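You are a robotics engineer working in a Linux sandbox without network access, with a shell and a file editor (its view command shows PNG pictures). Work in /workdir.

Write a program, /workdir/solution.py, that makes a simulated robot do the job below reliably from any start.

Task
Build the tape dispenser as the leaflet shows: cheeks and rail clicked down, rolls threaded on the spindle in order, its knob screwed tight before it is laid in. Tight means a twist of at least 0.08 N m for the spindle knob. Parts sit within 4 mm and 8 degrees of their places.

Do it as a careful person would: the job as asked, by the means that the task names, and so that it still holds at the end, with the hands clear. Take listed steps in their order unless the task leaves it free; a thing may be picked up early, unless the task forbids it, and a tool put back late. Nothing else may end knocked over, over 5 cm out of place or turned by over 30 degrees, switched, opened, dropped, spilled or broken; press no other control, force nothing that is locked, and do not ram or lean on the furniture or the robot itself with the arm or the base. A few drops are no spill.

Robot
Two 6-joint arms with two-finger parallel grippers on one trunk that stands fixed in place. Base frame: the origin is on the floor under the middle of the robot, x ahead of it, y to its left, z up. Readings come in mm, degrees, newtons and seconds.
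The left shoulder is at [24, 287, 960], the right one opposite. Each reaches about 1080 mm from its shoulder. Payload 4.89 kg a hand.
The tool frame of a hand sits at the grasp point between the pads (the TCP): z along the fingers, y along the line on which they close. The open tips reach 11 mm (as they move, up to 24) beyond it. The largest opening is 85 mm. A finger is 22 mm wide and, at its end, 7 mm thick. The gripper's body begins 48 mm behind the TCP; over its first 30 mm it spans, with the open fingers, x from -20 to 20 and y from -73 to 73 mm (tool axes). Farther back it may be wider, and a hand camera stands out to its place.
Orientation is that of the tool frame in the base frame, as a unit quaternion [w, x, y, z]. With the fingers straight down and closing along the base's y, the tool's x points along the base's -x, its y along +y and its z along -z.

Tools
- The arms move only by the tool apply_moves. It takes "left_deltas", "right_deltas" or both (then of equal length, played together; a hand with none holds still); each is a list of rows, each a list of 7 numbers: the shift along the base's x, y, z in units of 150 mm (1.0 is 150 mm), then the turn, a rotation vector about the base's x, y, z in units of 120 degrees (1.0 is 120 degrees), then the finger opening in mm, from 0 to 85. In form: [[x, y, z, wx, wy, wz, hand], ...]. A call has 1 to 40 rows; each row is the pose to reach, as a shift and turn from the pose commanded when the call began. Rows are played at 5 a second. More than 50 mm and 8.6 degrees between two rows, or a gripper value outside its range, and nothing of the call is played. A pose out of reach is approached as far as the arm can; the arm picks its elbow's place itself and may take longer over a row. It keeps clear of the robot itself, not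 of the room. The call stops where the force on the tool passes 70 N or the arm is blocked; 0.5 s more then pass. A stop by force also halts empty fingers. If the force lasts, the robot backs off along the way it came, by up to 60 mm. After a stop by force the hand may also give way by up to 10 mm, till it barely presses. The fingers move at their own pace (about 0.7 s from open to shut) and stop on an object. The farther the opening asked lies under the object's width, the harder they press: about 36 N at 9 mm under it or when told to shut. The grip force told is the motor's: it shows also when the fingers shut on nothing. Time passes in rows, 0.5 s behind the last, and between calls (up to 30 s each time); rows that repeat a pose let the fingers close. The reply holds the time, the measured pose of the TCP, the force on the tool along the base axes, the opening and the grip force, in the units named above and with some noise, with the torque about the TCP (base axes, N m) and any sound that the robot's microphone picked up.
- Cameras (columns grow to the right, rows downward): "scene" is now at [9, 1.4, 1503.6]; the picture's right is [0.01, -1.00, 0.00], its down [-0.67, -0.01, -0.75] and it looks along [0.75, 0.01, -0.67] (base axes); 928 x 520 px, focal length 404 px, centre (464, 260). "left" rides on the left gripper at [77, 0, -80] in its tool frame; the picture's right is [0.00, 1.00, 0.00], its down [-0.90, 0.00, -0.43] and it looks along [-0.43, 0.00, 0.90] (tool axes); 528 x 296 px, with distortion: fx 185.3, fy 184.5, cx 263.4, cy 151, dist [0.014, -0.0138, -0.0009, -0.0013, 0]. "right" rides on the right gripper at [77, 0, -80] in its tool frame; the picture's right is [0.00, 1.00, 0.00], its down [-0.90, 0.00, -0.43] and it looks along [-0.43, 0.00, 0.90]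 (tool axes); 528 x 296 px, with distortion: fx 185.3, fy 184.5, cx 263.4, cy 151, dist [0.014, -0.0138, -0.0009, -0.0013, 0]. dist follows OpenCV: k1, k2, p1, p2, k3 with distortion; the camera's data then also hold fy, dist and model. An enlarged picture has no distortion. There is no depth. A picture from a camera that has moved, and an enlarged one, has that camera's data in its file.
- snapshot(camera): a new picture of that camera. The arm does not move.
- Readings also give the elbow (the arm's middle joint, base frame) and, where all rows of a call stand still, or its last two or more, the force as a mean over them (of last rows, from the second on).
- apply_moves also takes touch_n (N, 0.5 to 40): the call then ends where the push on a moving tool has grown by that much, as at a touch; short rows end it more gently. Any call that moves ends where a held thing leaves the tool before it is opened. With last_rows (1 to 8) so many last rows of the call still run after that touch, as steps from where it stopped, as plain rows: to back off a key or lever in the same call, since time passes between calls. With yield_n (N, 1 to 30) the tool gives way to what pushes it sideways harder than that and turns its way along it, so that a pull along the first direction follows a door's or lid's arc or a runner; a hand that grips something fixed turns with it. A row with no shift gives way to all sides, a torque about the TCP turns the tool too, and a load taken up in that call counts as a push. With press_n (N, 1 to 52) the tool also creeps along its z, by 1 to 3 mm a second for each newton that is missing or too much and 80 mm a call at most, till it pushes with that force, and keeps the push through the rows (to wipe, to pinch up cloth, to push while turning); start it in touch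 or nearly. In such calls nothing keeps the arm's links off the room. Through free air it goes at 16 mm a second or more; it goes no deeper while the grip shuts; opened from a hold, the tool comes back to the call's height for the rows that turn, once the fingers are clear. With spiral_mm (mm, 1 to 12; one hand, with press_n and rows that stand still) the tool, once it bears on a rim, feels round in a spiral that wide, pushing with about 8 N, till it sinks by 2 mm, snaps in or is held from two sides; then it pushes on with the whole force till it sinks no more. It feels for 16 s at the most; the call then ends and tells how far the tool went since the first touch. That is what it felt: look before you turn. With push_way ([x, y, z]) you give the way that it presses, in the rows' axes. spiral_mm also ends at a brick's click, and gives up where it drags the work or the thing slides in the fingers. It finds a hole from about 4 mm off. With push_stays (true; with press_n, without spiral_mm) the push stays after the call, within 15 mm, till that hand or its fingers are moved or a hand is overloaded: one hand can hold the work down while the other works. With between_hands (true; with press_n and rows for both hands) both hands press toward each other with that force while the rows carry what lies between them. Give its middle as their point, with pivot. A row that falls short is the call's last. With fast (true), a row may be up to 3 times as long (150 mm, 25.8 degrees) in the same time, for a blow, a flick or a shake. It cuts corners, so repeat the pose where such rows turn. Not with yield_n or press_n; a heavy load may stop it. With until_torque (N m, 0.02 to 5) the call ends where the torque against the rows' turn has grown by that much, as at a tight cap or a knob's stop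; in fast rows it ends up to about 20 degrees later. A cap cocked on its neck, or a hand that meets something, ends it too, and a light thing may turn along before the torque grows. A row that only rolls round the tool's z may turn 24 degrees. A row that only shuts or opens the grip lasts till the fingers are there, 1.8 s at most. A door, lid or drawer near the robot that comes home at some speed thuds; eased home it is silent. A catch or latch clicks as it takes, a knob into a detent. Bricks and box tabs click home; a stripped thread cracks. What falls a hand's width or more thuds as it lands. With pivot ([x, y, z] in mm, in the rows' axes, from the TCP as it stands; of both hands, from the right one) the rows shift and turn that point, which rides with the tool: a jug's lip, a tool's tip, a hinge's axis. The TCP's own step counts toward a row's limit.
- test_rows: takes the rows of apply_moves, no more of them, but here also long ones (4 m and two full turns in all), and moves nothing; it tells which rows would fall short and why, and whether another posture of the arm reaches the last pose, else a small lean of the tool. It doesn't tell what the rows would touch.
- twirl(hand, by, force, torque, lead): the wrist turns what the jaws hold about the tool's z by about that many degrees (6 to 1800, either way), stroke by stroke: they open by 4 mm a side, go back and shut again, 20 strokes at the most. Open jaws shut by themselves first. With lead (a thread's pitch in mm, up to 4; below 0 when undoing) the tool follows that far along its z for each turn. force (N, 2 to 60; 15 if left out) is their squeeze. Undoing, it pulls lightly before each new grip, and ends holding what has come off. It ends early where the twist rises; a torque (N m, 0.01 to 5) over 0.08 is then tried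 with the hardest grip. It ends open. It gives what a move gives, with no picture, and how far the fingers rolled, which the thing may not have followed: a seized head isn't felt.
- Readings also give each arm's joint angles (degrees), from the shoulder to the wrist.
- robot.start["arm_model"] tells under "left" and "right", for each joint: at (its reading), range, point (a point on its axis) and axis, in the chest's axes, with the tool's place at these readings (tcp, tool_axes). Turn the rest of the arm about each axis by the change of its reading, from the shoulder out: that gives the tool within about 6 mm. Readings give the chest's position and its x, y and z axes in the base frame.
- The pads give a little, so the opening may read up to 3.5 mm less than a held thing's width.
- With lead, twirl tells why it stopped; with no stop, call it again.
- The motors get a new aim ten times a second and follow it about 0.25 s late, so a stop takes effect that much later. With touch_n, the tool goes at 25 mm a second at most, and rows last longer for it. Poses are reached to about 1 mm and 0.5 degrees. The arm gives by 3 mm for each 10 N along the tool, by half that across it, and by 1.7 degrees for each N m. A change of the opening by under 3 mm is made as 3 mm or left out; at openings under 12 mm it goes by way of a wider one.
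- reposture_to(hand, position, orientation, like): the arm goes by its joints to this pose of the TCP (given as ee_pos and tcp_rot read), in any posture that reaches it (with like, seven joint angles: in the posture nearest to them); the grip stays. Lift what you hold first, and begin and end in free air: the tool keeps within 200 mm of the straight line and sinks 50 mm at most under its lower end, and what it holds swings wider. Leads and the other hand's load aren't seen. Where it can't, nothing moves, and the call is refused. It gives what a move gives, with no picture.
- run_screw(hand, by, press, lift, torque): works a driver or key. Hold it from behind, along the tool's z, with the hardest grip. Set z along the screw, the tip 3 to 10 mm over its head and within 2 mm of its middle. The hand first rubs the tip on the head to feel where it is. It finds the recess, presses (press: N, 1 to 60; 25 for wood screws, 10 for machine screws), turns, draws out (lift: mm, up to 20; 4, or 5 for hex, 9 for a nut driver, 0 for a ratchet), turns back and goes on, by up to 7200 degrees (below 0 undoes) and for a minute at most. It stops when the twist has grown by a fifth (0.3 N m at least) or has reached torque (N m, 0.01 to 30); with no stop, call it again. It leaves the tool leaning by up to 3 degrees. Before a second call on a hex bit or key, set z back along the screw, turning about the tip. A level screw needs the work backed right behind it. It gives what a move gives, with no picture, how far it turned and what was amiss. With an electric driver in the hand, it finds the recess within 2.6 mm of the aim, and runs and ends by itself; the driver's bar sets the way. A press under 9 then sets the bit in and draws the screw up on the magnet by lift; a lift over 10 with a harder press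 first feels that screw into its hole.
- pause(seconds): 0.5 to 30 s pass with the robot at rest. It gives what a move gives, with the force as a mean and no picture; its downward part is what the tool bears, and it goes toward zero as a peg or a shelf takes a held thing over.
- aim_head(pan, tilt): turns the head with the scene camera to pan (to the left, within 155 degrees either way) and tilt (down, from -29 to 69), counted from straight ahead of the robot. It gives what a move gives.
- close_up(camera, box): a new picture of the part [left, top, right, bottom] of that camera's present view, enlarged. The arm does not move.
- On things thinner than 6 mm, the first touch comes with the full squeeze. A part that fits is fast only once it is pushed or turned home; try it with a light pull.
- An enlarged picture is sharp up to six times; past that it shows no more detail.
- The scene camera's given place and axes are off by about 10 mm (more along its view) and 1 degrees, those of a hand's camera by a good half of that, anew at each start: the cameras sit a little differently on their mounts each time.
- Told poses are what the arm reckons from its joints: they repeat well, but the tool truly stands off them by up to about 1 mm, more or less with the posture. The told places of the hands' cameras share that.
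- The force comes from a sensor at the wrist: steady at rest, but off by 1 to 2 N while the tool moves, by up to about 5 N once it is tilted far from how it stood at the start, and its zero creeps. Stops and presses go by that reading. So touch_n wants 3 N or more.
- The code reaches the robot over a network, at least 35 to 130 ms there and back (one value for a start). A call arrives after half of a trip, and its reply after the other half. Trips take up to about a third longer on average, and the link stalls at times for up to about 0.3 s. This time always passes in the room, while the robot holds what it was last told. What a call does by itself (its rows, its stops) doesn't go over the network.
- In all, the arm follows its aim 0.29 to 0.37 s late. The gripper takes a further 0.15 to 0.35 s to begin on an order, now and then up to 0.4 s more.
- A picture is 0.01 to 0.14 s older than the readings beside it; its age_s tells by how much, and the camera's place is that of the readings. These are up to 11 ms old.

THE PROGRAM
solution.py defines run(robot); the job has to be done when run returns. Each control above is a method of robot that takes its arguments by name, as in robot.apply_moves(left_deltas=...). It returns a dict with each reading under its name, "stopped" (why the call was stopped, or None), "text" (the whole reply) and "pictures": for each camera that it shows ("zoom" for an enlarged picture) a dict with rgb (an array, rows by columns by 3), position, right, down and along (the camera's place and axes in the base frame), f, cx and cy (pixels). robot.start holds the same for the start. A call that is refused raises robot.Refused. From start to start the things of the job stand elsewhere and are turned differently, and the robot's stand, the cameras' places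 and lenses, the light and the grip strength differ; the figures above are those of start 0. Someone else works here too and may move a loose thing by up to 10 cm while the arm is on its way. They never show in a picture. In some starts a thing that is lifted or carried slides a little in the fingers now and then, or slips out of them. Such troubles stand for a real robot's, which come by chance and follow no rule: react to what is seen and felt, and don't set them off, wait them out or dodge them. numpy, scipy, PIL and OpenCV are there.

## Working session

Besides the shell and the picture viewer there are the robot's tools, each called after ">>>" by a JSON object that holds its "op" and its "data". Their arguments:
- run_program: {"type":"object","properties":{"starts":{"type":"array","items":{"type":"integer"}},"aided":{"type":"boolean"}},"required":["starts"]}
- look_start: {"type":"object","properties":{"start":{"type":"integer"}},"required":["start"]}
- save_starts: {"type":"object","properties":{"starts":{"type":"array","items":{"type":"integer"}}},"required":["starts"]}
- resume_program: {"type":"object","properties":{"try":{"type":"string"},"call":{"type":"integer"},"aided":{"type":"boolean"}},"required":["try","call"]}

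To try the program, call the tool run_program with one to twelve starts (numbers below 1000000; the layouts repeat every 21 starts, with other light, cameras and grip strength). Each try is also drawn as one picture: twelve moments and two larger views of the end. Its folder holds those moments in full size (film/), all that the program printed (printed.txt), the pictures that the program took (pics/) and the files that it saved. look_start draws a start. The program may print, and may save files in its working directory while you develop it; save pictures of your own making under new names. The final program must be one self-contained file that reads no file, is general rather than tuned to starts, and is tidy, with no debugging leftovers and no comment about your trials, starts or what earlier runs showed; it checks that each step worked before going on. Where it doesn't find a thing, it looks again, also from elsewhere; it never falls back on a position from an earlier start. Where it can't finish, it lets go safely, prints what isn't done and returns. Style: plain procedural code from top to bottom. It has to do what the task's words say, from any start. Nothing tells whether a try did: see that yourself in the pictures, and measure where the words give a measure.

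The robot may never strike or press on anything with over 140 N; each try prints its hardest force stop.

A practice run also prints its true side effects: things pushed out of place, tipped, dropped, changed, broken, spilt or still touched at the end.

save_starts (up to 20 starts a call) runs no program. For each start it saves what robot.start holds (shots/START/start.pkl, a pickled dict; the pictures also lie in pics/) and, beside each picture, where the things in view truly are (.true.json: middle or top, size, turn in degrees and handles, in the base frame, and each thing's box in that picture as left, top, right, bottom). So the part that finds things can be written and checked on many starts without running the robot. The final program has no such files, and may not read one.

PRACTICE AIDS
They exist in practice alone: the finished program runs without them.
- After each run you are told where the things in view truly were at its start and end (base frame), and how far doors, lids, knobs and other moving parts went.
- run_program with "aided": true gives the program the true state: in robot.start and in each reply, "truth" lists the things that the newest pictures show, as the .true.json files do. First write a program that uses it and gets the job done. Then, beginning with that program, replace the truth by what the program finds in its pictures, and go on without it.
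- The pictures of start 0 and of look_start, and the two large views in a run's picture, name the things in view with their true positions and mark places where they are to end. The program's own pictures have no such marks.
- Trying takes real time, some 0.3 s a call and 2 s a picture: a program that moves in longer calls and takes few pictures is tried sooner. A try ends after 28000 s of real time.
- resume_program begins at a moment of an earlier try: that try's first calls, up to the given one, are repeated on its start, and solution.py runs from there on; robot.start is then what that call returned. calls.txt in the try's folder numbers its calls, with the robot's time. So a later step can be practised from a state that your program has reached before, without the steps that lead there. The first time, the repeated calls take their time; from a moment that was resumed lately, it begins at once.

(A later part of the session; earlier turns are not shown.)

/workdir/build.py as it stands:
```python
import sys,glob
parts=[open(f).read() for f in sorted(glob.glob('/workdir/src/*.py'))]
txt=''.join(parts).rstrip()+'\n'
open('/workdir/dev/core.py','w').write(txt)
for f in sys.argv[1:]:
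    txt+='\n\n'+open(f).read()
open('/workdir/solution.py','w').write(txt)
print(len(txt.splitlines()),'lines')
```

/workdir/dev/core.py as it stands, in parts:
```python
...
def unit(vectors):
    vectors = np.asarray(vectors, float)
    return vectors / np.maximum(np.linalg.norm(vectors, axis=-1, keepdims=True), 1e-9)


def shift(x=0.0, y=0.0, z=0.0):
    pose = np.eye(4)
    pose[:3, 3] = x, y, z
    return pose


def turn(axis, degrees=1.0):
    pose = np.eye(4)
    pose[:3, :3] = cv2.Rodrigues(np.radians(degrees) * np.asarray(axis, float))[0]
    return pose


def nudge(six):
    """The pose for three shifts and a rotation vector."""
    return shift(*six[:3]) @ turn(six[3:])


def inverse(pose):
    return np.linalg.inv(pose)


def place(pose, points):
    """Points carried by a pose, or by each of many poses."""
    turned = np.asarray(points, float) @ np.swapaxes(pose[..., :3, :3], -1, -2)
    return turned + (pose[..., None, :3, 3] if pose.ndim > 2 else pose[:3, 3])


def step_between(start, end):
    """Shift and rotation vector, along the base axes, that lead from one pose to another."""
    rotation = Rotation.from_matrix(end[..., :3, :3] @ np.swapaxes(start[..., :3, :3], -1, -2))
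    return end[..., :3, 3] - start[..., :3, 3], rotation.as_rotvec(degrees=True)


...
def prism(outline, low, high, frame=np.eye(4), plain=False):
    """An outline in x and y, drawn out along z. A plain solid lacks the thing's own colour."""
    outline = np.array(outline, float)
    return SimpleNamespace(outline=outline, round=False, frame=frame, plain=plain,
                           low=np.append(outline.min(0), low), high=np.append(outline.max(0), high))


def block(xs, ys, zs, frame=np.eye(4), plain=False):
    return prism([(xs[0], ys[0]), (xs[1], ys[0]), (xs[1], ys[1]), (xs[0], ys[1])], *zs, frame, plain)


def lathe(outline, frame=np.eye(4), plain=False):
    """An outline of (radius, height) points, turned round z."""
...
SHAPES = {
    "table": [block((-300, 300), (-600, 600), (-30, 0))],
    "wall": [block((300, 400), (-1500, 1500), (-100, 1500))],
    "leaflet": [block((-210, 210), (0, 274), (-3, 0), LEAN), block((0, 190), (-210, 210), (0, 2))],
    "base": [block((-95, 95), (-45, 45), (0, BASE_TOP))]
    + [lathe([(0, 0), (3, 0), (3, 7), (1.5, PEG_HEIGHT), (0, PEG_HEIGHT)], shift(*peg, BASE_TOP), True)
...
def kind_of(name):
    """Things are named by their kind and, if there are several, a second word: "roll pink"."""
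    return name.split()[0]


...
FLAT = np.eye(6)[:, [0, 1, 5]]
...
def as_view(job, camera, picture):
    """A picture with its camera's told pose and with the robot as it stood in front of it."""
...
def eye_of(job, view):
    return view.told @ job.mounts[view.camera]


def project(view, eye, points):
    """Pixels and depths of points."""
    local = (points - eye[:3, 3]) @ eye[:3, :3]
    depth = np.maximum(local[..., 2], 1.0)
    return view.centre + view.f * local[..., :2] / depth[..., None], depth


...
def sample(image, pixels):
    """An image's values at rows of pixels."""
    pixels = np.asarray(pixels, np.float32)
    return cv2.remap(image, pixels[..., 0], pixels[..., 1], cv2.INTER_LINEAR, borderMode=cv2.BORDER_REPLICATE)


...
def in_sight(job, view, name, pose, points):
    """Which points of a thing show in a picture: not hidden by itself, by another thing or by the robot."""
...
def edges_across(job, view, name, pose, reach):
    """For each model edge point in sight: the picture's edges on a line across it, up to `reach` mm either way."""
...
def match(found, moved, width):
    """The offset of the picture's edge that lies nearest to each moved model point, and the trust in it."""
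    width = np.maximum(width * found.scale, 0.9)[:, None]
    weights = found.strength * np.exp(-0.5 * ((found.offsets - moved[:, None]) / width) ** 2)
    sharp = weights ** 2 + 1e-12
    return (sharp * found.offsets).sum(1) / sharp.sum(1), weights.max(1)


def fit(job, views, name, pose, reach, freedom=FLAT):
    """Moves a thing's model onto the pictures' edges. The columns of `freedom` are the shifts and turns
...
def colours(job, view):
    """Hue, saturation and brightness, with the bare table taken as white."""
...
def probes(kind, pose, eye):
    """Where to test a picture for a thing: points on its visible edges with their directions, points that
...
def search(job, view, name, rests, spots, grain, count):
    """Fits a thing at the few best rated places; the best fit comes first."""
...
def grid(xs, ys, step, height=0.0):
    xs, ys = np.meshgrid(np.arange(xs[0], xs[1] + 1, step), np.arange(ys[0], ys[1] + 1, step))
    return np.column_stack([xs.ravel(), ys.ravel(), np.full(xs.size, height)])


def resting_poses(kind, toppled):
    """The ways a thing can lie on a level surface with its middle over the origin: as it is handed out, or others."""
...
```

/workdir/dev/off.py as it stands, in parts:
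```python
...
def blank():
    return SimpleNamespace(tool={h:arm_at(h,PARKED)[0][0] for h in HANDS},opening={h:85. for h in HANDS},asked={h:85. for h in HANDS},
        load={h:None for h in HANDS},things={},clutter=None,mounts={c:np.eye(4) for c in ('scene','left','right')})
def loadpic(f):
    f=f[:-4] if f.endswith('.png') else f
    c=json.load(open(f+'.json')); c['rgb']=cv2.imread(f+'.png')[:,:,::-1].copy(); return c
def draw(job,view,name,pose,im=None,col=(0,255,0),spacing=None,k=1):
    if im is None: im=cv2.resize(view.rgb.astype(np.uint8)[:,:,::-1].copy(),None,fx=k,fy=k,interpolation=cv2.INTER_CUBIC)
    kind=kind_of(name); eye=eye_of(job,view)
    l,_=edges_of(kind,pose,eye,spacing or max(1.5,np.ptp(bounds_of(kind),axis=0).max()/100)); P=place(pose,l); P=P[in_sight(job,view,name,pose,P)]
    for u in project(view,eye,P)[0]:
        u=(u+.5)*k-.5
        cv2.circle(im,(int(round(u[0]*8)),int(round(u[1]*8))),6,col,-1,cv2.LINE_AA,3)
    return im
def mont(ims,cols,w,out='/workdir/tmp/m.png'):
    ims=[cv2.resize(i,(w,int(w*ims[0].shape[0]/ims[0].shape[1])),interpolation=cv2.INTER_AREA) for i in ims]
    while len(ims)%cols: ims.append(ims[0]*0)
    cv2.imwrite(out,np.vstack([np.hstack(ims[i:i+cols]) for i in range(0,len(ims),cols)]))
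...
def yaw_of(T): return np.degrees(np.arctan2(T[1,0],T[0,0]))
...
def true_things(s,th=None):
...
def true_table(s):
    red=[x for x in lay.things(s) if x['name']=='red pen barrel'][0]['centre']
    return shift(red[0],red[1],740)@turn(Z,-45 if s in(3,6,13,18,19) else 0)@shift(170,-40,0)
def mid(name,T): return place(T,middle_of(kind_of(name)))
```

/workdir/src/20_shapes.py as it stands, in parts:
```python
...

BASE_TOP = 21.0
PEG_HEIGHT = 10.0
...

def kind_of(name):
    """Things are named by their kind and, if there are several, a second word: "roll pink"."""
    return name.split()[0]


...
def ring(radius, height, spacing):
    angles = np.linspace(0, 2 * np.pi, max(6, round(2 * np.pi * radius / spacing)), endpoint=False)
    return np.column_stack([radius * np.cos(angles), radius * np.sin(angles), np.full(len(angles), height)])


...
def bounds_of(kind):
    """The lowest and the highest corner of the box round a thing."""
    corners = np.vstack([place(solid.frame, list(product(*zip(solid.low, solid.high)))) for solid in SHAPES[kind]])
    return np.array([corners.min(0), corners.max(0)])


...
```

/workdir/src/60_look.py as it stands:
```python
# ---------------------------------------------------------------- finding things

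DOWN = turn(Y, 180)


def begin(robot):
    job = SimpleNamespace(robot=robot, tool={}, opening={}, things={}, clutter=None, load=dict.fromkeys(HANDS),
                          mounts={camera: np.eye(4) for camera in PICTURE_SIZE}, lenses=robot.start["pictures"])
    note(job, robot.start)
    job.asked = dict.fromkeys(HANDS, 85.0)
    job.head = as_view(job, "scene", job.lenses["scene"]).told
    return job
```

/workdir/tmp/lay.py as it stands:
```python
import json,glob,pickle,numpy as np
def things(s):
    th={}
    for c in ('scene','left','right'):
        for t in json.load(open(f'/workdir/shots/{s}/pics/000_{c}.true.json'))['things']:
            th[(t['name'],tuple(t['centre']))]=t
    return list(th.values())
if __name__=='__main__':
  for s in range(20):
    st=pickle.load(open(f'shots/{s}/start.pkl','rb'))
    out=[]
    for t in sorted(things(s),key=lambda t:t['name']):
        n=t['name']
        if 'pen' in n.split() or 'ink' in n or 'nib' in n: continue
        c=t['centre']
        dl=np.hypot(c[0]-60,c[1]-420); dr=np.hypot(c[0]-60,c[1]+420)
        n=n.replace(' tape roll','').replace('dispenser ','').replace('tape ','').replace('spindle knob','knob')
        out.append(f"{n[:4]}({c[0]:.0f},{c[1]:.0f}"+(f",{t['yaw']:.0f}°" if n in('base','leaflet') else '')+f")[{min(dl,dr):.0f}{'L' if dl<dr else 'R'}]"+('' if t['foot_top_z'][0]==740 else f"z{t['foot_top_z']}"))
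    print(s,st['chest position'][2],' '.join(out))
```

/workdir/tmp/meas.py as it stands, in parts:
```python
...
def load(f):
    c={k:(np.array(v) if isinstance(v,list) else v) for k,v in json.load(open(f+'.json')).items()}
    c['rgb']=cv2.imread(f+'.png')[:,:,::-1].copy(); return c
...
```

View /workdir/tmp/m.png

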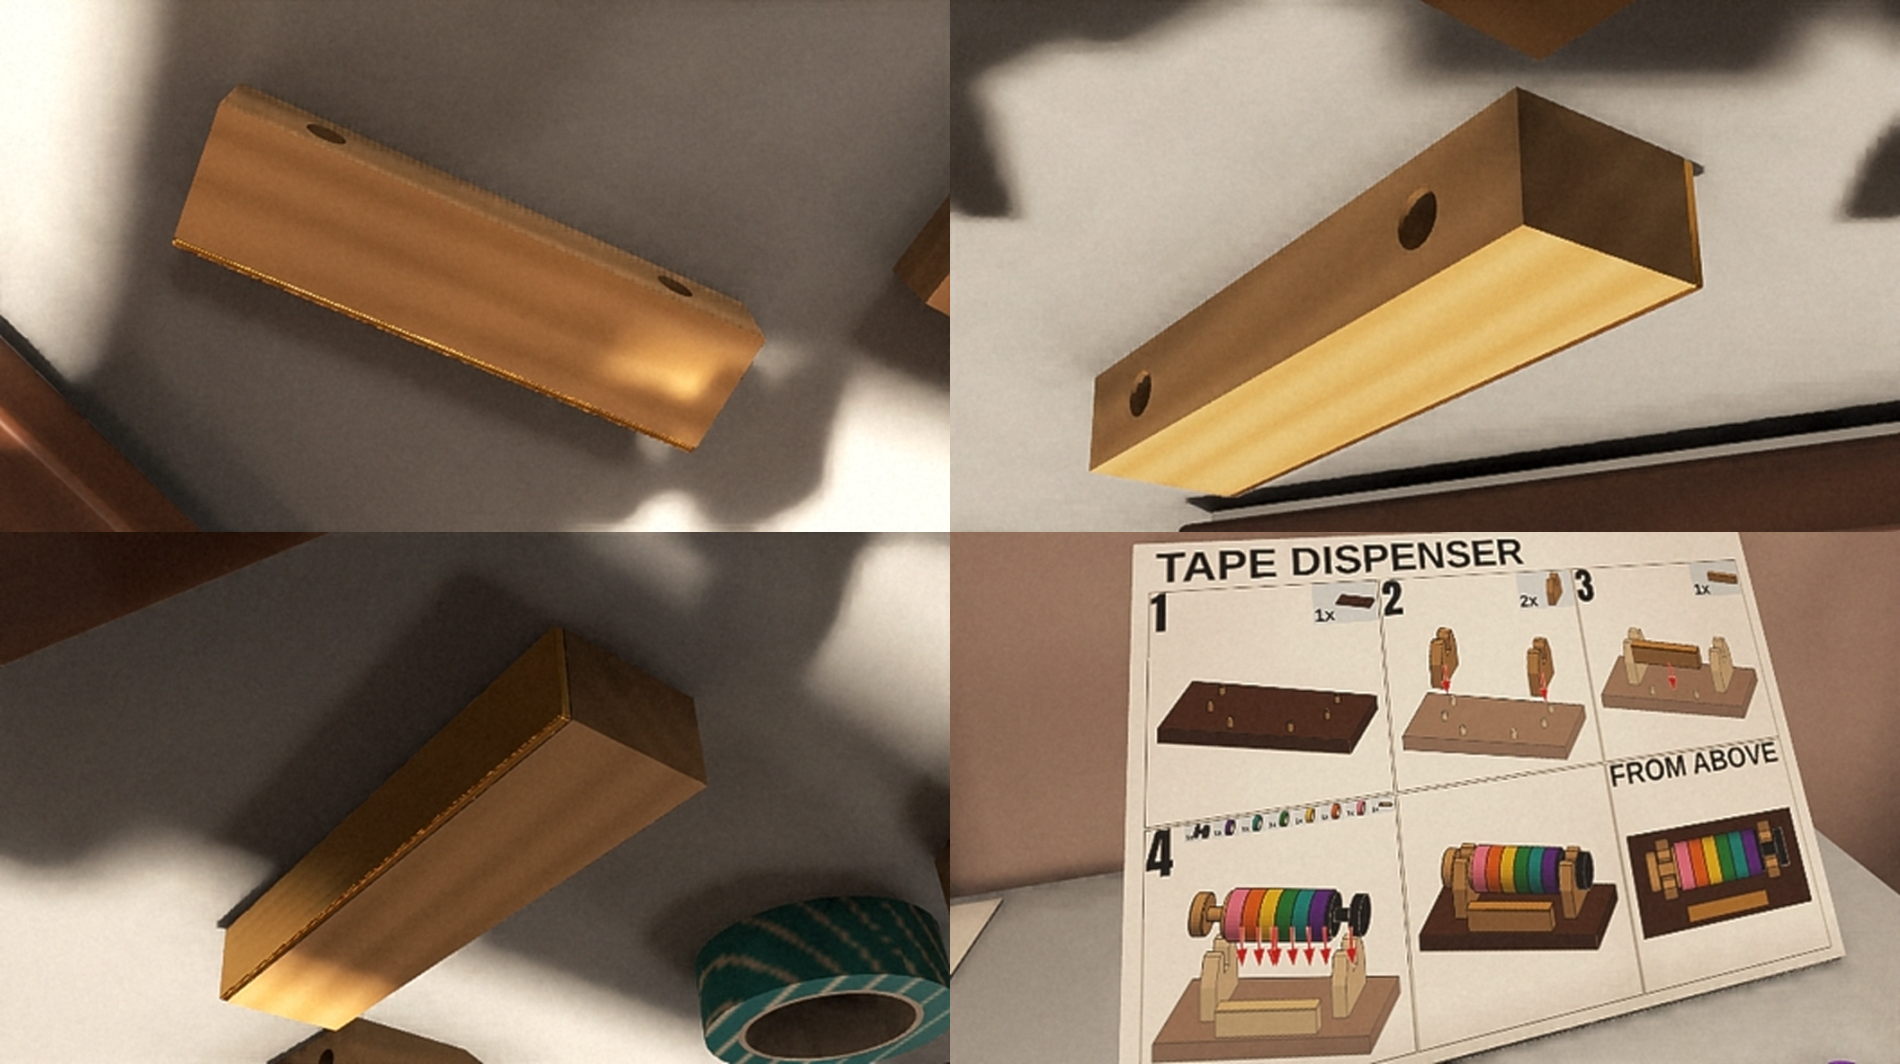

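```bash
cd /workdir; cat >> src/60_look.py <<'EOF'
def adjust_cameras(job, sightings):
    """Finds how the cameras sit on their mounts, together with the table's height and the places of the things
    that they saw. `sightings` holds pairs of a thing's name and its edges in one picture."""
    cameras, names = list(job.mounts), sorted({name for name, _ in sightings})
    leeway = np.concatenate([[6, 6, 8, 0.7, 0.7, 0.7] * len(cameras), [30, 30, 5] * len(names), [10]])

    def unpack(values):
        moves = values[6 * len(cameras):-1].reshape(-1, 3)
        return ({camera: nudge(six) for camera, six in zip(cameras, values[:6 * len(cameras)].reshape(-1, 6))},
                {name: shift(x, y, values[-1]) @ job.things[name] @ turn(job.things[name][2, :3], yaw)
                 for name, (x, y, yaw) in zip(names, moves)})

    def misses(values):
        mounts, poses = unpack(values)
        parts = [values / leeway]
        for name, found in sightings:
            eye = found.view.told @ mounts[found.view.camera]
            moved = project(found.view, eye, place(poses[name], found.local))[0] - found.pixels
            parts.append(((moved * found.normals).sum(1) - found.aim) * found.trust / np.hypot(0.4 * found.scale, 0.7))
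        return np.concatenate(parts)

    values = least_squares(misses, np.zeros(len(leeway)), loss="soft_l1", x_scale=leeway, max_nfev=30).x
    values = least_squares(misses, values, loss="cauchy", x_scale=leeway, max_nfev=15).x
    job.mounts, poses = unpack(values)
    job.things = {name: poses.get(name, shift(z=values[-1]) @ pose) for name, pose in job.things.items()}


EOF
python build.py; cd dev; cat > t_cal.py <<'EOF'
from off import *
things,log=pickle.load(open('/workdir/runs/012_start19/log.pkl','rb'))
job=blank(); job.things={k:v for k,v in things.items() if k not in('kit','leaflet 1','leaflet 2')}
for n,v in log: v.rgb=v.rgb.astype(np.float32); v.maps={}
use=[(n,v) for n,v in log if n not in('cheek 1','leaflet 1','leaflet 2')]
use+=[(n,log[25][1]) for n in('rail','spindle','cheek 2','roll purple')]
for n in('cheek 2',):
    v=log[17][1]; c=mid(n,job.things[n])
    job.things[n]=search(job,v,n,resting_poses('cheek',False),grid((c[0]-12,c[0]+12),(c[1]-12,c[1]+12),3,740),3,3)[0].pose
truth=dict(job.things)
for it,(reach,fr) in enumerate([(10,np.eye(6)[:,[0,1,2,5]]),(3,np.eye(6)[:,[0,1,2,5]]),(1.5,FLAT)]):
    S=[];sup=[]
    for n,v in use:
        f=fit(job,[v],n,job.things[n],reach,fr); S+=[(n,x) for x in f.sightings]; sup.append(f.support)
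    t=time.time(); adjust_cameras(job,S); print(np.round(sup,2),time.time()-t)
    for c,m in job.mounts.items(): print(c,np.round(np.concatenate(step_between(np.eye(4),m)),2))
for n in sorted({n for n,_ in use}): print(n,np.round(mid(n,job.things[n])-mid(n,truth[n]),1),round(yaw_of(job.things[n])-yaw_of(truth[n]),1))
pickle.dump((job,log),open('/workdir/tmp/cal19.pkl','wb'))
ims=[draw(job,log[i][1],log[i][0],job.things[log[i][0]],k=2) for i in (1,12,3,8,10,18)]
mont(ims,2,950)
EOF
python t_cal.py
```

```text
871 lines
[0.47 0.4  0.57 0.51 0.39 0.65 0.51 0.61 0.58 0.51 0.48 0.45 0.4  0.52
 0.65 0.65 0.6  0.68 0.65 0.77 0.62 0.46 0.72 0.51 0.57 0.59] 1.9123330116271973
scene [-5.62 15.15 17.7   0.85  0.19  0.62]
left [-0.32 -0.21 -1.05 -0.77  0.41  0.39]
right [-5.48 -2.6  -0.28 -0.82 -0.29 -0.1 ]
[0.47 0.46 0.57 0.5  0.32 0.64 0.51 0.6  0.56 0.5  0.48 0.45 0.44 0.51
 0.65 0.64 0.6  0.68 0.64 0.77 0.61 0.38 0.7  0.53 0.57 0.65] 1.6448783874511719
scene [-0.25 14.96 17.8   0.84 -0.12  0.59]
left [-0.98 -0.33 -1.17 -0.81  0.68  0.25]
right [-4.65 -3.08 -1.77 -0.99 -0.62 -0.18]
[0.47 0.41 0.56 0.5  0.3  0.64 0.51 0.6  0.55 0.48 0.46 0.45 0.41 0.5
 0.62 0.6  0.57 0.63 0.63 0.77 0.61 0.36 0.68 0.54 0.57 0.63] 1.6842877864837646
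scene [ 0.73 15.52 18.18  0.87 -0.17  0.58]
left [-1.2  -0.63 -0.92 -0.91  0.75  0.17]
right [-4.43 -3.27 -1.79 -1.03 -0.67 -0.22]
base [-0.  -0.  -0.2] -0.4
cheek 2 [ 1.8  0.9 -0.2] 0.1
knob [-0.9  0.8 -0.2] -16.0
rail [-0.2 -0.7 -0.2] -0.3
roll pink [-0.4  0.5 -0.2] -9.2
roll purple [-0.9 -0.  -0.2] -2.6
roll yellow [-1.   0.1 -0.2] -6.2
spindle [-0.5 -0.  -0.2] -0.4
```

View /workdir/tmp/m.png

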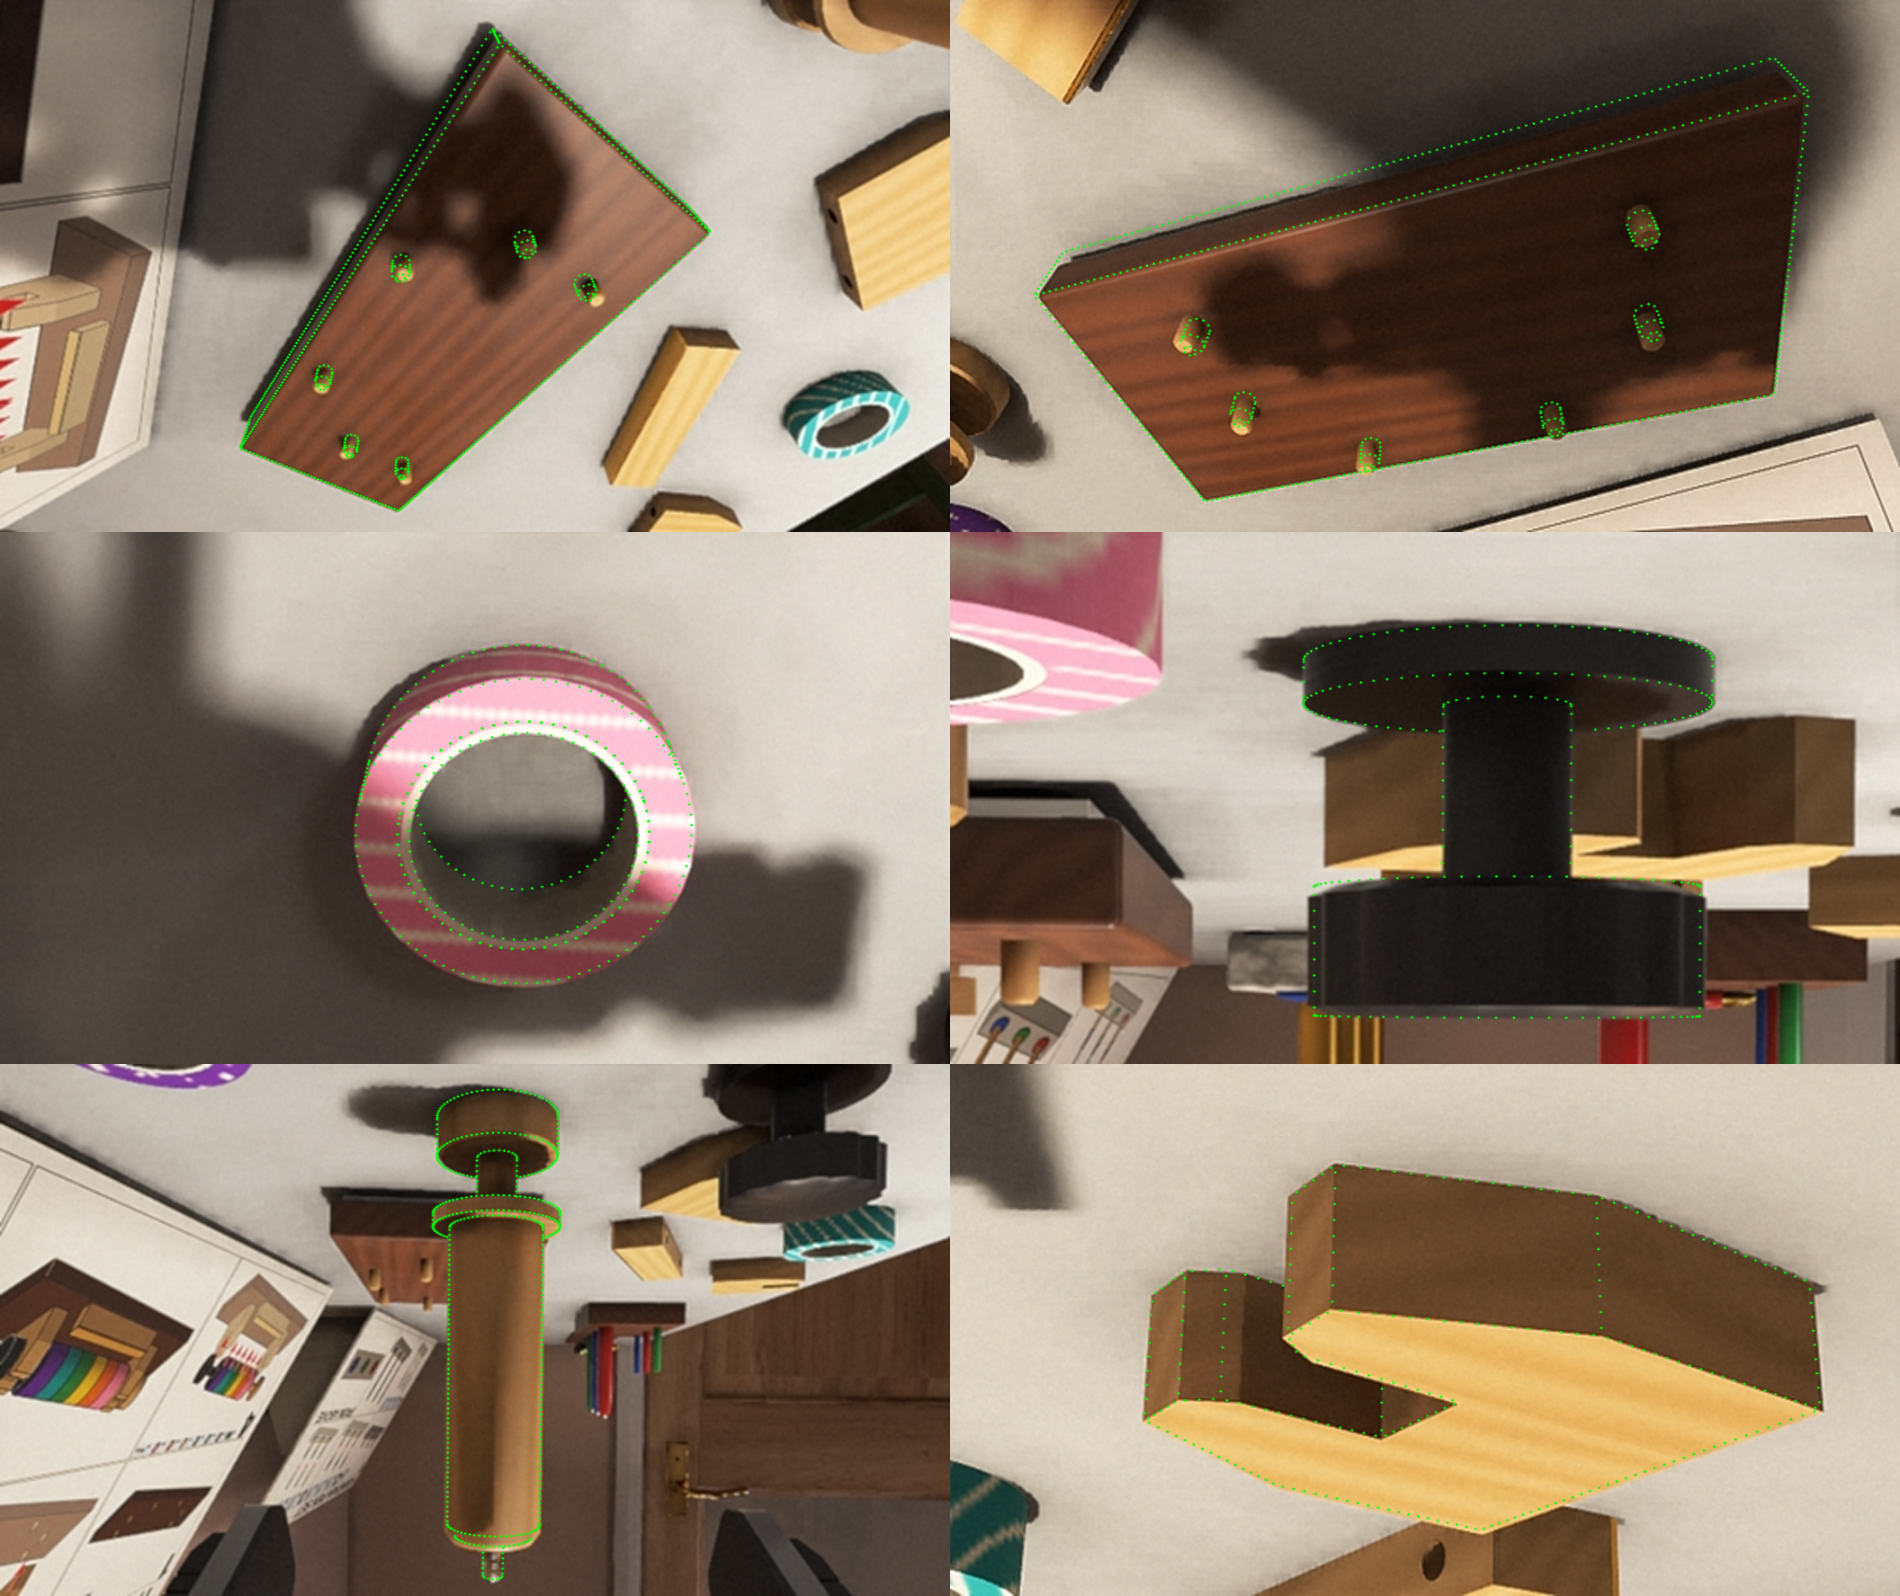

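```bash
cd /workdir/dev; cat > t_shape.py <<'EOF'
from off import *
import core
job,log=pickle.load(open('/workdir/tmp/cal19.pkl','rb'))
use=[(n,v) for n,v in log if n not in('cheek 1','leaflet 1','leaflet 2')]
use+=[(n,log[25][1]) for n in('rail','spindle','cheek 2','roll purple')]
P=dict(base=dict(lo=6,top=22,hx=95,hy=45,cx=59,cy=10,cd=16,rx=29,ry=-35,pr=3,ph=9),
 cheek=dict(w=27,s=30,tx=17,t=52,mx=10,cz=47,sx=6.6,sz=30,th=7),
 rail=dict(l=45,th=7,h=24),roll=dict(ro=22,rc=16.5,ri=15,h=15),
 spindle=dict(fr=18,fh=11.5,nr=6,f0=28.5,f1=32.5,flr=19,br=14,c0=122,ct=125.5,cr=11.75,sr=3,st=138),
 knob=dict(flr=19,fh=4,nr=6,h0=21,hr=18,h=33))
def build(k):
    p=SimpleNamespace(**P[k])
    if k=='base':
        pegs=[(sx*p.cx,p.cy+sy*p.cd) for sx in(-1,1) for sy in(-1,1)]+[(-p.rx,p.ry),(p.rx,p.ry)]
        S=[block((-p.hx,p.hx),(-p.hy,p.hy),(p.lo,p.top))]+[lathe([(0,0),(p.pr,0),(p.pr,p.ph-1),(p.pr-.7,p.ph),(0,p.ph)],shift(*g,p.top),True) for g in pegs]
    if k=='cheek':
        h=[(p.w,0),(p.w,p.s),(p.tx,p.t),(p.mx,p.t),(p.sx,p.cz),(p.sx,p.sz)]
        S=[prism(h+[(-x,y) for x,y in h[::-1]],-p.th,p.th,turn(X,90))]
    if k=='rail': S=[block((-p.l,p.l),(-p.th,p.th),(0,p.h))]
    if k=='roll': S=[lathe([(p.rc,0),(p.ro,0),(p.ro,p.h),(p.rc,p.h)]),lathe([(p.ri,0),(p.rc,0),(p.rc,p.h),(p.ri,p.h)],plain=True)]
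    if k=='spindle': S=[lathe([(0,0),(p.fr,0),(p.fr,p.fh),(p.nr,p.fh),(p.nr,p.f0),(p.flr,p.f0),(p.flr,p.f1),(p.br,p.f1),(p.br,p.c0),(p.cr,p.ct),(0,p.ct)]),lathe([(0,p.ct),(p.sr,p.ct),(p.sr,p.st),(0,p.st)],plain=True)]
    if k=='knob': S=[lathe([(0,0),(p.flr,0),(p.flr,p.fh),(p.nr,p.fh),(p.nr,p.h0),(p.hr,p.h0),(p.hr,p.h),(0,p.h)])]
    SHAPES[k]=S
def score(k,w):
    t=0
    for n,v in use:
        if kind_of(n)==k:
            keep=job.things; job.things={n:keep[n]}
            f=edges_across(job,v,n,keep[n],3.); job.things=keep
            if f: t+=match(f,np.zeros(len(f.local)),w)[1].mean()
    return t
for k in P: build(k)
for it,(span,w) in enumerate([(2.4,.6),(.9,.3),(.45,.25)]):
    for k in P:
        for a in P[k]:
            v0=P[k][a]; ds=np.linspace(-span,span,7); sc=[]
            if a in('pr','sr'): ds=ds/3
            for d in ds: P[k][a]=v0+d; build(k); sc.append(score(k,w))
            i=int(np.argmax(sc)); d=ds[i]
            if 0<i<6: d+=(ds[1]-ds[0])*(sc[i-1]-sc[i+1])/(sc[i-1]-2*sc[i]+sc[i+1])/2
            P[k][a]=v0+d; build(k)
    S=[]
    for n,v in use: S+=[(n,x) for x in fit(job,[v],n,job.things[n],2,np.eye(6)[:,[0,1,2,5]]).sightings]
    adjust_cameras(job,S)
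    for k in P: print(k,{a:round(float(x),1) for a,x in P[k].items()})
    for c,m in job.mounts.items(): print(c,np.round(np.concatenate(step_between(np.eye(4),m)),2),end=' ')
    print(job.things['table'][2,3],flush=True)
pickle.dump((job,log),open('/workdir/tmp/cal19b.pkl','wb'))
EOF
time python t_shape.py | tail -14
```

```text
base {'lo': 3.6, 'top': 20.6, 'hx': 94.9, 'hy': 44.9, 'cx': 59.3, 'cy': 9.9, 'cd': 16.0, 'rx': 30.5, 'ry': -33.4, 'pr': 3.0, 'ph': 10.8}
cheek {'w': 27.2, 's': 30.4, 'tx': 17.2, 't': 52.3, 'mx': 9.5, 'cz': 47.4, 'sx': 6.5, 'sz': 30.1, 'th': 7.0}
rail {'l': 45.3, 'th': 6.9, 'h': 23.6}
roll {'ro': 22.2, 'rc': 14.8, 'ri': 14.8, 'h': 15.1}
spindle {'fr': 17.8, 'fh': 11.0, 'nr': 5.5, 'f0': 28.8, 'f1': 32.9, 'flr': 19.1, 'br': 14.3, 'c0': 122.0, 'ct': 125.5, 'cr': 12.2, 'sr': 2.0, 'st': 136.4}
knob {'flr': 19.0, 'fh': 4.0, 'nr': 5.8, 'h0': 22.0, 'hr': 18.3, 'h': 32.1}
scene [-1.49 12.82 18.09  0.71 -0.04  0.62] left [-0.37 -0.48 -0.7  -0.77  0.47  0.32] right [-4.3  -2.56 -1.01 -0.77 -0.71 -0.24] 739.6578135330234
base {'lo': 3.6, 'top': 20.5, 'hx': 94.8, 'hy': 44.9, 'cx': 59.2, 'cy': 9.9, 'cd': 16.0, 'rx': 30.1, 'ry': -33.3, 'pr': 2.9, 'ph': 10.9}
cheek {'w': 27.2, 's': 30.5, 'tx': 17.2, 't': 52.3, 'mx': 9.4, 'cz': 47.4, 'sx': 6.5, 'sz': 30.1, 'th': 7.0}
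rail {'l': 45.3, 'th': 6.9, 'h': 23.7}
roll {'ro': 22.2, 'rc': 14.8, 'ri': 14.7, 'h': 15.0}
spindle {'fr': 17.8, 'fh': 11.1, 'nr': 5.4, 'f0': 28.9, 'f1': 33.0, 'flr': 19.1, 'br': 14.3, 'c0': 122.2, 'ct': 125.4, 'cr': 12.1, 'sr': 2.0, 'st': 136.3}
knob {'flr': 18.9, 'fh': 4.0, 'nr': 5.8, 'h0': 22.0, 'hr': 18.4, 'h': 32.0}
scene [-1.33 11.91 18.08  0.65 -0.05  0.63] left [-0.39 -0.4  -0.56 -0.74  0.48  0.3 ] right [-4.4  -2.5  -0.75 -0.74 -0.67 -0.25] 739.6823410306419
real	0m40.260s
user	0m44.222s
sys	0m2.128s
```

```bash
cd /workdir; python - <<'EOF'
p='/workdir/src/20_shapes.py'; s=open(p).read()
a=s.index("BASE_TOP = 21.0"); b=s.index("def kind_of")
s=s[:a]+'''BASE_TOP = 20.5
PEG_HEIGHT = 10.5
PEGS = [(-59.25, -6), (-59.25, 26), (59.25, -6), (59.25, 26), (-30, -33), (30, -33)]
SEATS = {"cheek": [shift(x, 10, BASE_TOP) @ turn(Z, 90) for x in (-59.25, 59.25)],
         "rail": [shift(0, -33, BASE_TOP)]}
ROLL_HEIGHT = 15.0
FLANGE_TOP = 33.0
BARREL_TOP = 125.5
STUD_TOP = 138.0
CRADLE = shift(-79.25, 10, BASE_TOP + 36) @ turn(Y, 90)
LEAN = turn(Y, 15) @ turn(Z, -90) @ turn(X, 90)
CHEEK_SIDE = [(27, 0), (27, 30), (17, 52), (9.5, 52), (6.5, 47.3), (6.5, 30)]
SPINDLE_FOOT = [(0, 0), (18, 0), (18, 11), (5.8, 11), (5.8, 29), (19, 29), (19, FLANGE_TOP)]
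KNOB_OUTLINE = [(0, 0), (19, 0), (19, 4), (5.8, 4), (5.8, 22), (18.2, 22), (18.2, 32), (0, 33)]
SHAPES = {
    "table": [block((-300, 300), (-600, 600), (-30, 0))],
    "wall": [block((300, 400), (-1500, 1500), (-100, 1500))],
    "leaflet": [block((-210, 210), (0, 274), (-3, 0), LEAN), block((0, 190), (-210, 210), (0, 2))],
    "base": [block((-95, 95), (-45, 45), (4, BASE_TOP)), block((-92, 92), (-42, 42), (0, 4), plain=True)]
    + [lathe([(0, 0), (2.9, 0), (2.9, PEG_HEIGHT), (0, PEG_HEIGHT)], shift(*peg, BASE_TOP), True) for peg in PEGS],
    "cheek": [prism(CHEEK_SIDE + [(-x, z) for x, z in CHEEK_SIDE[::-1]], -7, 7, turn(X, 90))],
    "rail": [block((-45, 45), (-7, 7), (0, 24))],
    "roll": [lathe([(14.8, 0), (22, 0), (22, ROLL_HEIGHT), (14.8, ROLL_HEIGHT)])],
    "spindle": [lathe(SPINDLE_FOOT + [(14.1, FLANGE_TOP), (14.1, 122.3), (12, BARREL_TOP), (0, BARREL_TOP)]),
                lathe([(0, BARREL_TOP), (2.8, BARREL_TOP), (2.8, STUD_TOP - 1), (0, STUD_TOP)], plain=True)],
    "knob": [lathe(KNOB_OUTLINE)],
}


'''+s[b:]
open(p,'w').write(s)
EOF
python build.py; cd dev; cat > t1.py <<'EOF'
from off import *
job,log=pickle.load(open('/workdir/tmp/cal19b.pkl','rb'))
things,_=pickle.load(open('/workdir/runs/012_start19/log.pkl','rb'))
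# rail: which face has holes
T=job.things['rail']
for i in (21,22,23,25):
    v=log[i][1]; eye=eye_of(job,v); g=v.rgb.mean(2)
    for z,nz in((0,-1),(24,1)):
        cosv=unit(eye[:3,3]-place(T,[0,0,z]))@(T[:3,2]*nz)
        if cosv>0.1:
            r=[]
            for x in(-30,30):
                d=ring(1.6,z,1); a=sample(g,project(v,eye,place(T,d+[x,0,0]))[0][None]).mean()
                b=np.mean([sample(g,project(v,eye,place(T,d+[x+e,0,0]))[0][None]).mean() for e in(-7,7)])
                r.append(round(a/b,2))
            print(i,z,round(cosv,2),r)
print(T.round(2))
# leaflet
vs=[log[i][1] for i in(24,26,27)]
def mk(lean,H,W): SHAPES['leaflet'][0]=block((-W,W),(0,H),(-2,0),turn(Y,lean)@turn(Z,-90)@turn(X,90)); bounds_of.cache_clear()
res=[]
for lean in(10,12,14,16,18,20,22):
  for H in(268,274,280,286):
    mk(lean,H,210); 
    f=max([fit(job,vs[:2],'leaflet 1',things['leaflet 1']@shift(dx),30) for dx in(0,30)],key=lambda f:f.support); res.append((round(f.support,2),lean,H,f.pose))
res.sort(key=lambda r:-r[0]); print([r[:3] for r in res[:8]])
_,lean,H,T=res[0]; mk(lean,H,210); job.things['leaflet 1']=T; print((inverse(things['kit'])@T).round(2))
f=max([fit(job,vs[1:],'leaflet 2',things['leaflet 2']@shift(dx,dy),30) for dx in(0,30) for dy in(-60,-30,0,30)],key=lambda f:f.support); print(f.support,(inverse(things['kit'])@f.pose).round(2))
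job.things['leaflet 2']=f.pose
ims=[]
for v in vs[1:]:
    im=draw(job,v,'leaflet 1',T,col=(0,0,255)); im=draw(job,v,'leaflet 2',f.pose,im,col=(0,0,255)); im=draw(job,v,'table',job.things['table'],im); ims.append(im)
mont(ims,2,928)
EOF
python t1.py
```

```text
868 lines
21 0 0.28 [np.float32(0.5), np.float32(0.58)]
22 0 0.47 [np.float32(0.35), np.float32(0.35)]
23 24 0.42 [np.float32(0.99), np.float32(1.02)]
25 0 0.58 [np.float32(0.26), np.float32(0.34)]
[[ 4.2000e-01 -0.0000e+00  9.1000e-01  6.6702e+02]
 [ 9.1000e-01  0.0000e+00 -4.2000e-01  9.2350e+01]
 [-0.0000e+00  1.0000e+00  0.0000e+00  7.4668e+02]
 [ 0.0000e+00  0.0000e+00  0.0000e+00  1.0000e+00]]
[(np.float64(0.49), 22, 274), (np.float64(0.47), 12, 286), (np.float64(0.47), 18, 280), (np.float64(0.47), 20, 286), (np.float64(0.47), 22, 286), (np.float64(0.46), 14, 286), (np.float64(0.46), 22, 280), (np.float64(0.45), 12, 280)]
[[ 1.0000e+00  1.0000e-02  0.0000e+00  2.3703e+02]
 [-1.0000e-02  1.0000e+00  0.0000e+00 -3.3956e+02]
 [ 0.0000e+00  0.0000e+00  1.0000e+00  0.0000e+00]
 [ 0.0000e+00  0.0000e+00  0.0000e+00  1.0000e+00]]
0.5654391394371229 [[  1.     0.     0.   240.45]
 [ -0.     1.     0.   213.25]
 [  0.     0.     1.     0.  ]
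 [  0.     0.     0.     1.  ]]
```

View /workdir/tmp/m.png

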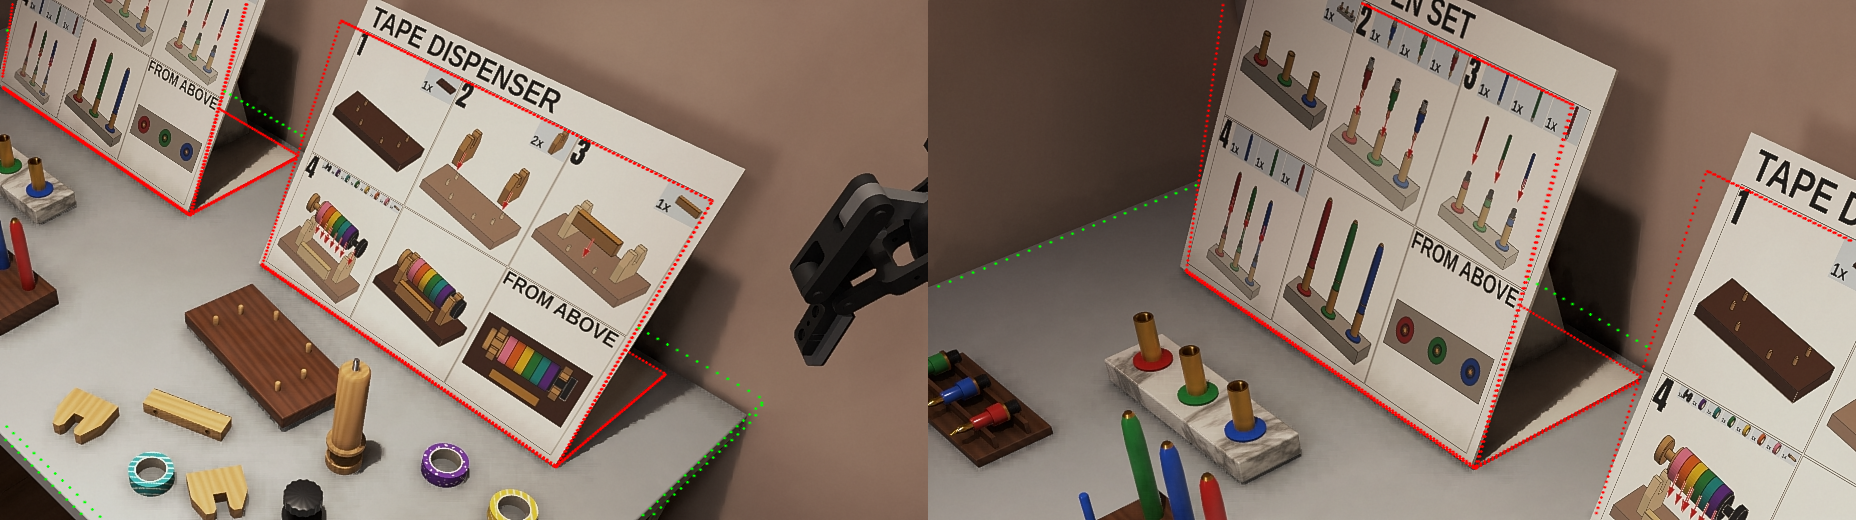

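```bash
cd /workdir; sed -i 's/LEAN = turn(Y, 15)/LEAN = turn(Y, 27)/; s/block((-210, 210), (0, 274), (-3, 0), LEAN)/block((-210, 210), (0, 297), (-2, 0), LEAN)/' src/20_shapes.py; python build.py; cd dev; cat > t1.py <<'EOF'
from off import *
job,log=pickle.load(open('/workdir/tmp/cal19b.pkl','rb'))
things,_=pickle.load(open('/workdir/runs/012_start19/log.pkl','rb'))
vs=[log[i][1] for i in(24,26,27)]
def mk(lean,H,W): SHAPES['leaflet'][0]=block((-W,W),(0,H),(-2,0),turn(Y,lean)@turn(Z,-90)@turn(X,90)); bounds_of.cache_clear()
res=[]
for lean in(25,26,27,28,29):
    mk(lean,297,210); f=fit(job,vs[:2],'leaflet 1',things['kit']@shift(238,-340),10); f=fit(job,vs[:2],'leaflet 1',f.pose,3); res.append((lean,round(float(f.support),2)))
print(res)
st={}
for s in range(20):
    job=blank(); job.things['table']=true_table(s); tr=true_things(s)
    views=[as_view(job,'scene',loadpic(f)) for f in sorted(glob.glob(f'/workdir/survey/{s}/pics/*_zoom.png'))[:9]]
    R=pickle.load(open(f'/workdir/tmp/parts{s}.pkl','rb')); job.things.update({n:T for n,(T,i) in R.items()})
    off=np.median([mid(n,T)-mid(n,tr[n]) for n,(T,i) in R.items()],0)
    for n,(T,i) in R.items():
        if np.linalg.norm(mid(n,T)-mid(n,tr[n])-off)>20: continue
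        v=views[i]; eye=eye_of(job,v); p=probes(kind_of(n),T,eye)[2]; p=p[in_sight(job,v,n,T,p)]
        if len(p)<8: continue
        h,sa,b=[sample(m,project(v,eye,p)[0][None])[0] for m in colours(job,v)]
        hh=np.degrees(np.angle((sa*np.exp(1j*np.radians(h))).sum()))
        st.setdefault(n if 'roll' in n else kind_of(n),[]).append([hh,*np.percentile(sa,[25,50,75]),*np.percentile(b,[25,75])])
np.set_printoptions(precision=2,suppress=True,linewidth=200)
for n,a in st.items(): print(n,len(a),'min',np.min(a,0),'med',np.median(a,0),'max',np.max(a,0))
EOF
python t1.py
```

```text
868 lines
[(25, 0.41), (26, 0.41), (27, 0.42), (28, 0.45), (29, 0.45)]
base 20 min [17.84  0.13  0.46  0.53  0.48  0.59] med [18.65  0.31  0.52  0.59  0.55  0.66] max [20.96  0.42  0.57  0.62  0.67  0.77]
spindle 20 min [30.8   0.24  0.42  0.5   0.61  0.9 ] med [32.76  0.42  0.51  0.55  0.73  0.96] max [36.44  0.48  0.57  0.61  0.86  1.11]
roll pink 19 min [-31.32   0.04   0.08   0.17   0.51   0.9 ] med [-7.61  0.08  0.15  0.23  0.76  1.01] max [8.28 0.21 0.25 0.33 0.89 1.09]
roll orange 19 min [21.45  0.14  0.26  0.5   0.57  0.9 ] med [27.28  0.22  0.37  0.58  0.74  1.01] max [31.19  0.29  0.47  0.73  0.88  1.09]
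roll yellow 16 min [42.43  0.11  0.21  0.27  0.57  0.91] med [45.07  0.21  0.34  0.52  0.72  1.01] max [50.27  0.29  0.48  0.66  0.84  1.11]
roll green 20 min [92.51  0.09  0.2   0.37  0.4   0.72] med [111.97   0.13   0.26   0.45   0.59   0.89] max [123.23   0.19   0.31   0.54   0.66   0.93]
roll teal 20 min [158.11   0.07   0.17   0.29   0.45   0.86] med [170.77   0.1    0.22   0.38   0.61   0.94] max [177.34   0.15   0.3    0.53   0.72   1.  ]
roll purple 20 min [-84.19   0.1    0.19   0.46   0.43   0.72] med [-74.1    0.14   0.28   0.52   0.59   0.93] max [-58.15   0.19   0.36   0.55   0.72   0.98]
cheek 40 min [30.77  0.19  0.26  0.37  0.57  0.91] med [34.87  0.26  0.44  0.5   0.68  1.01] max [38.56  0.48  0.54  0.56  0.89  1.19]
rail 20 min [32.26  0.15  0.25  0.31  0.56  0.99] med [36.54  0.25  0.4   0.5   0.75  1.03] max [40.13  0.39  0.52  0.68  0.92  1.19]
knob 19 min [-23.75   0.02   0.05   0.07   0.16   0.35] med [15.03  0.06  0.09  0.13  0.19  0.52] max [26.14  0.16  0.21  0.25  0.33  0.79]
```

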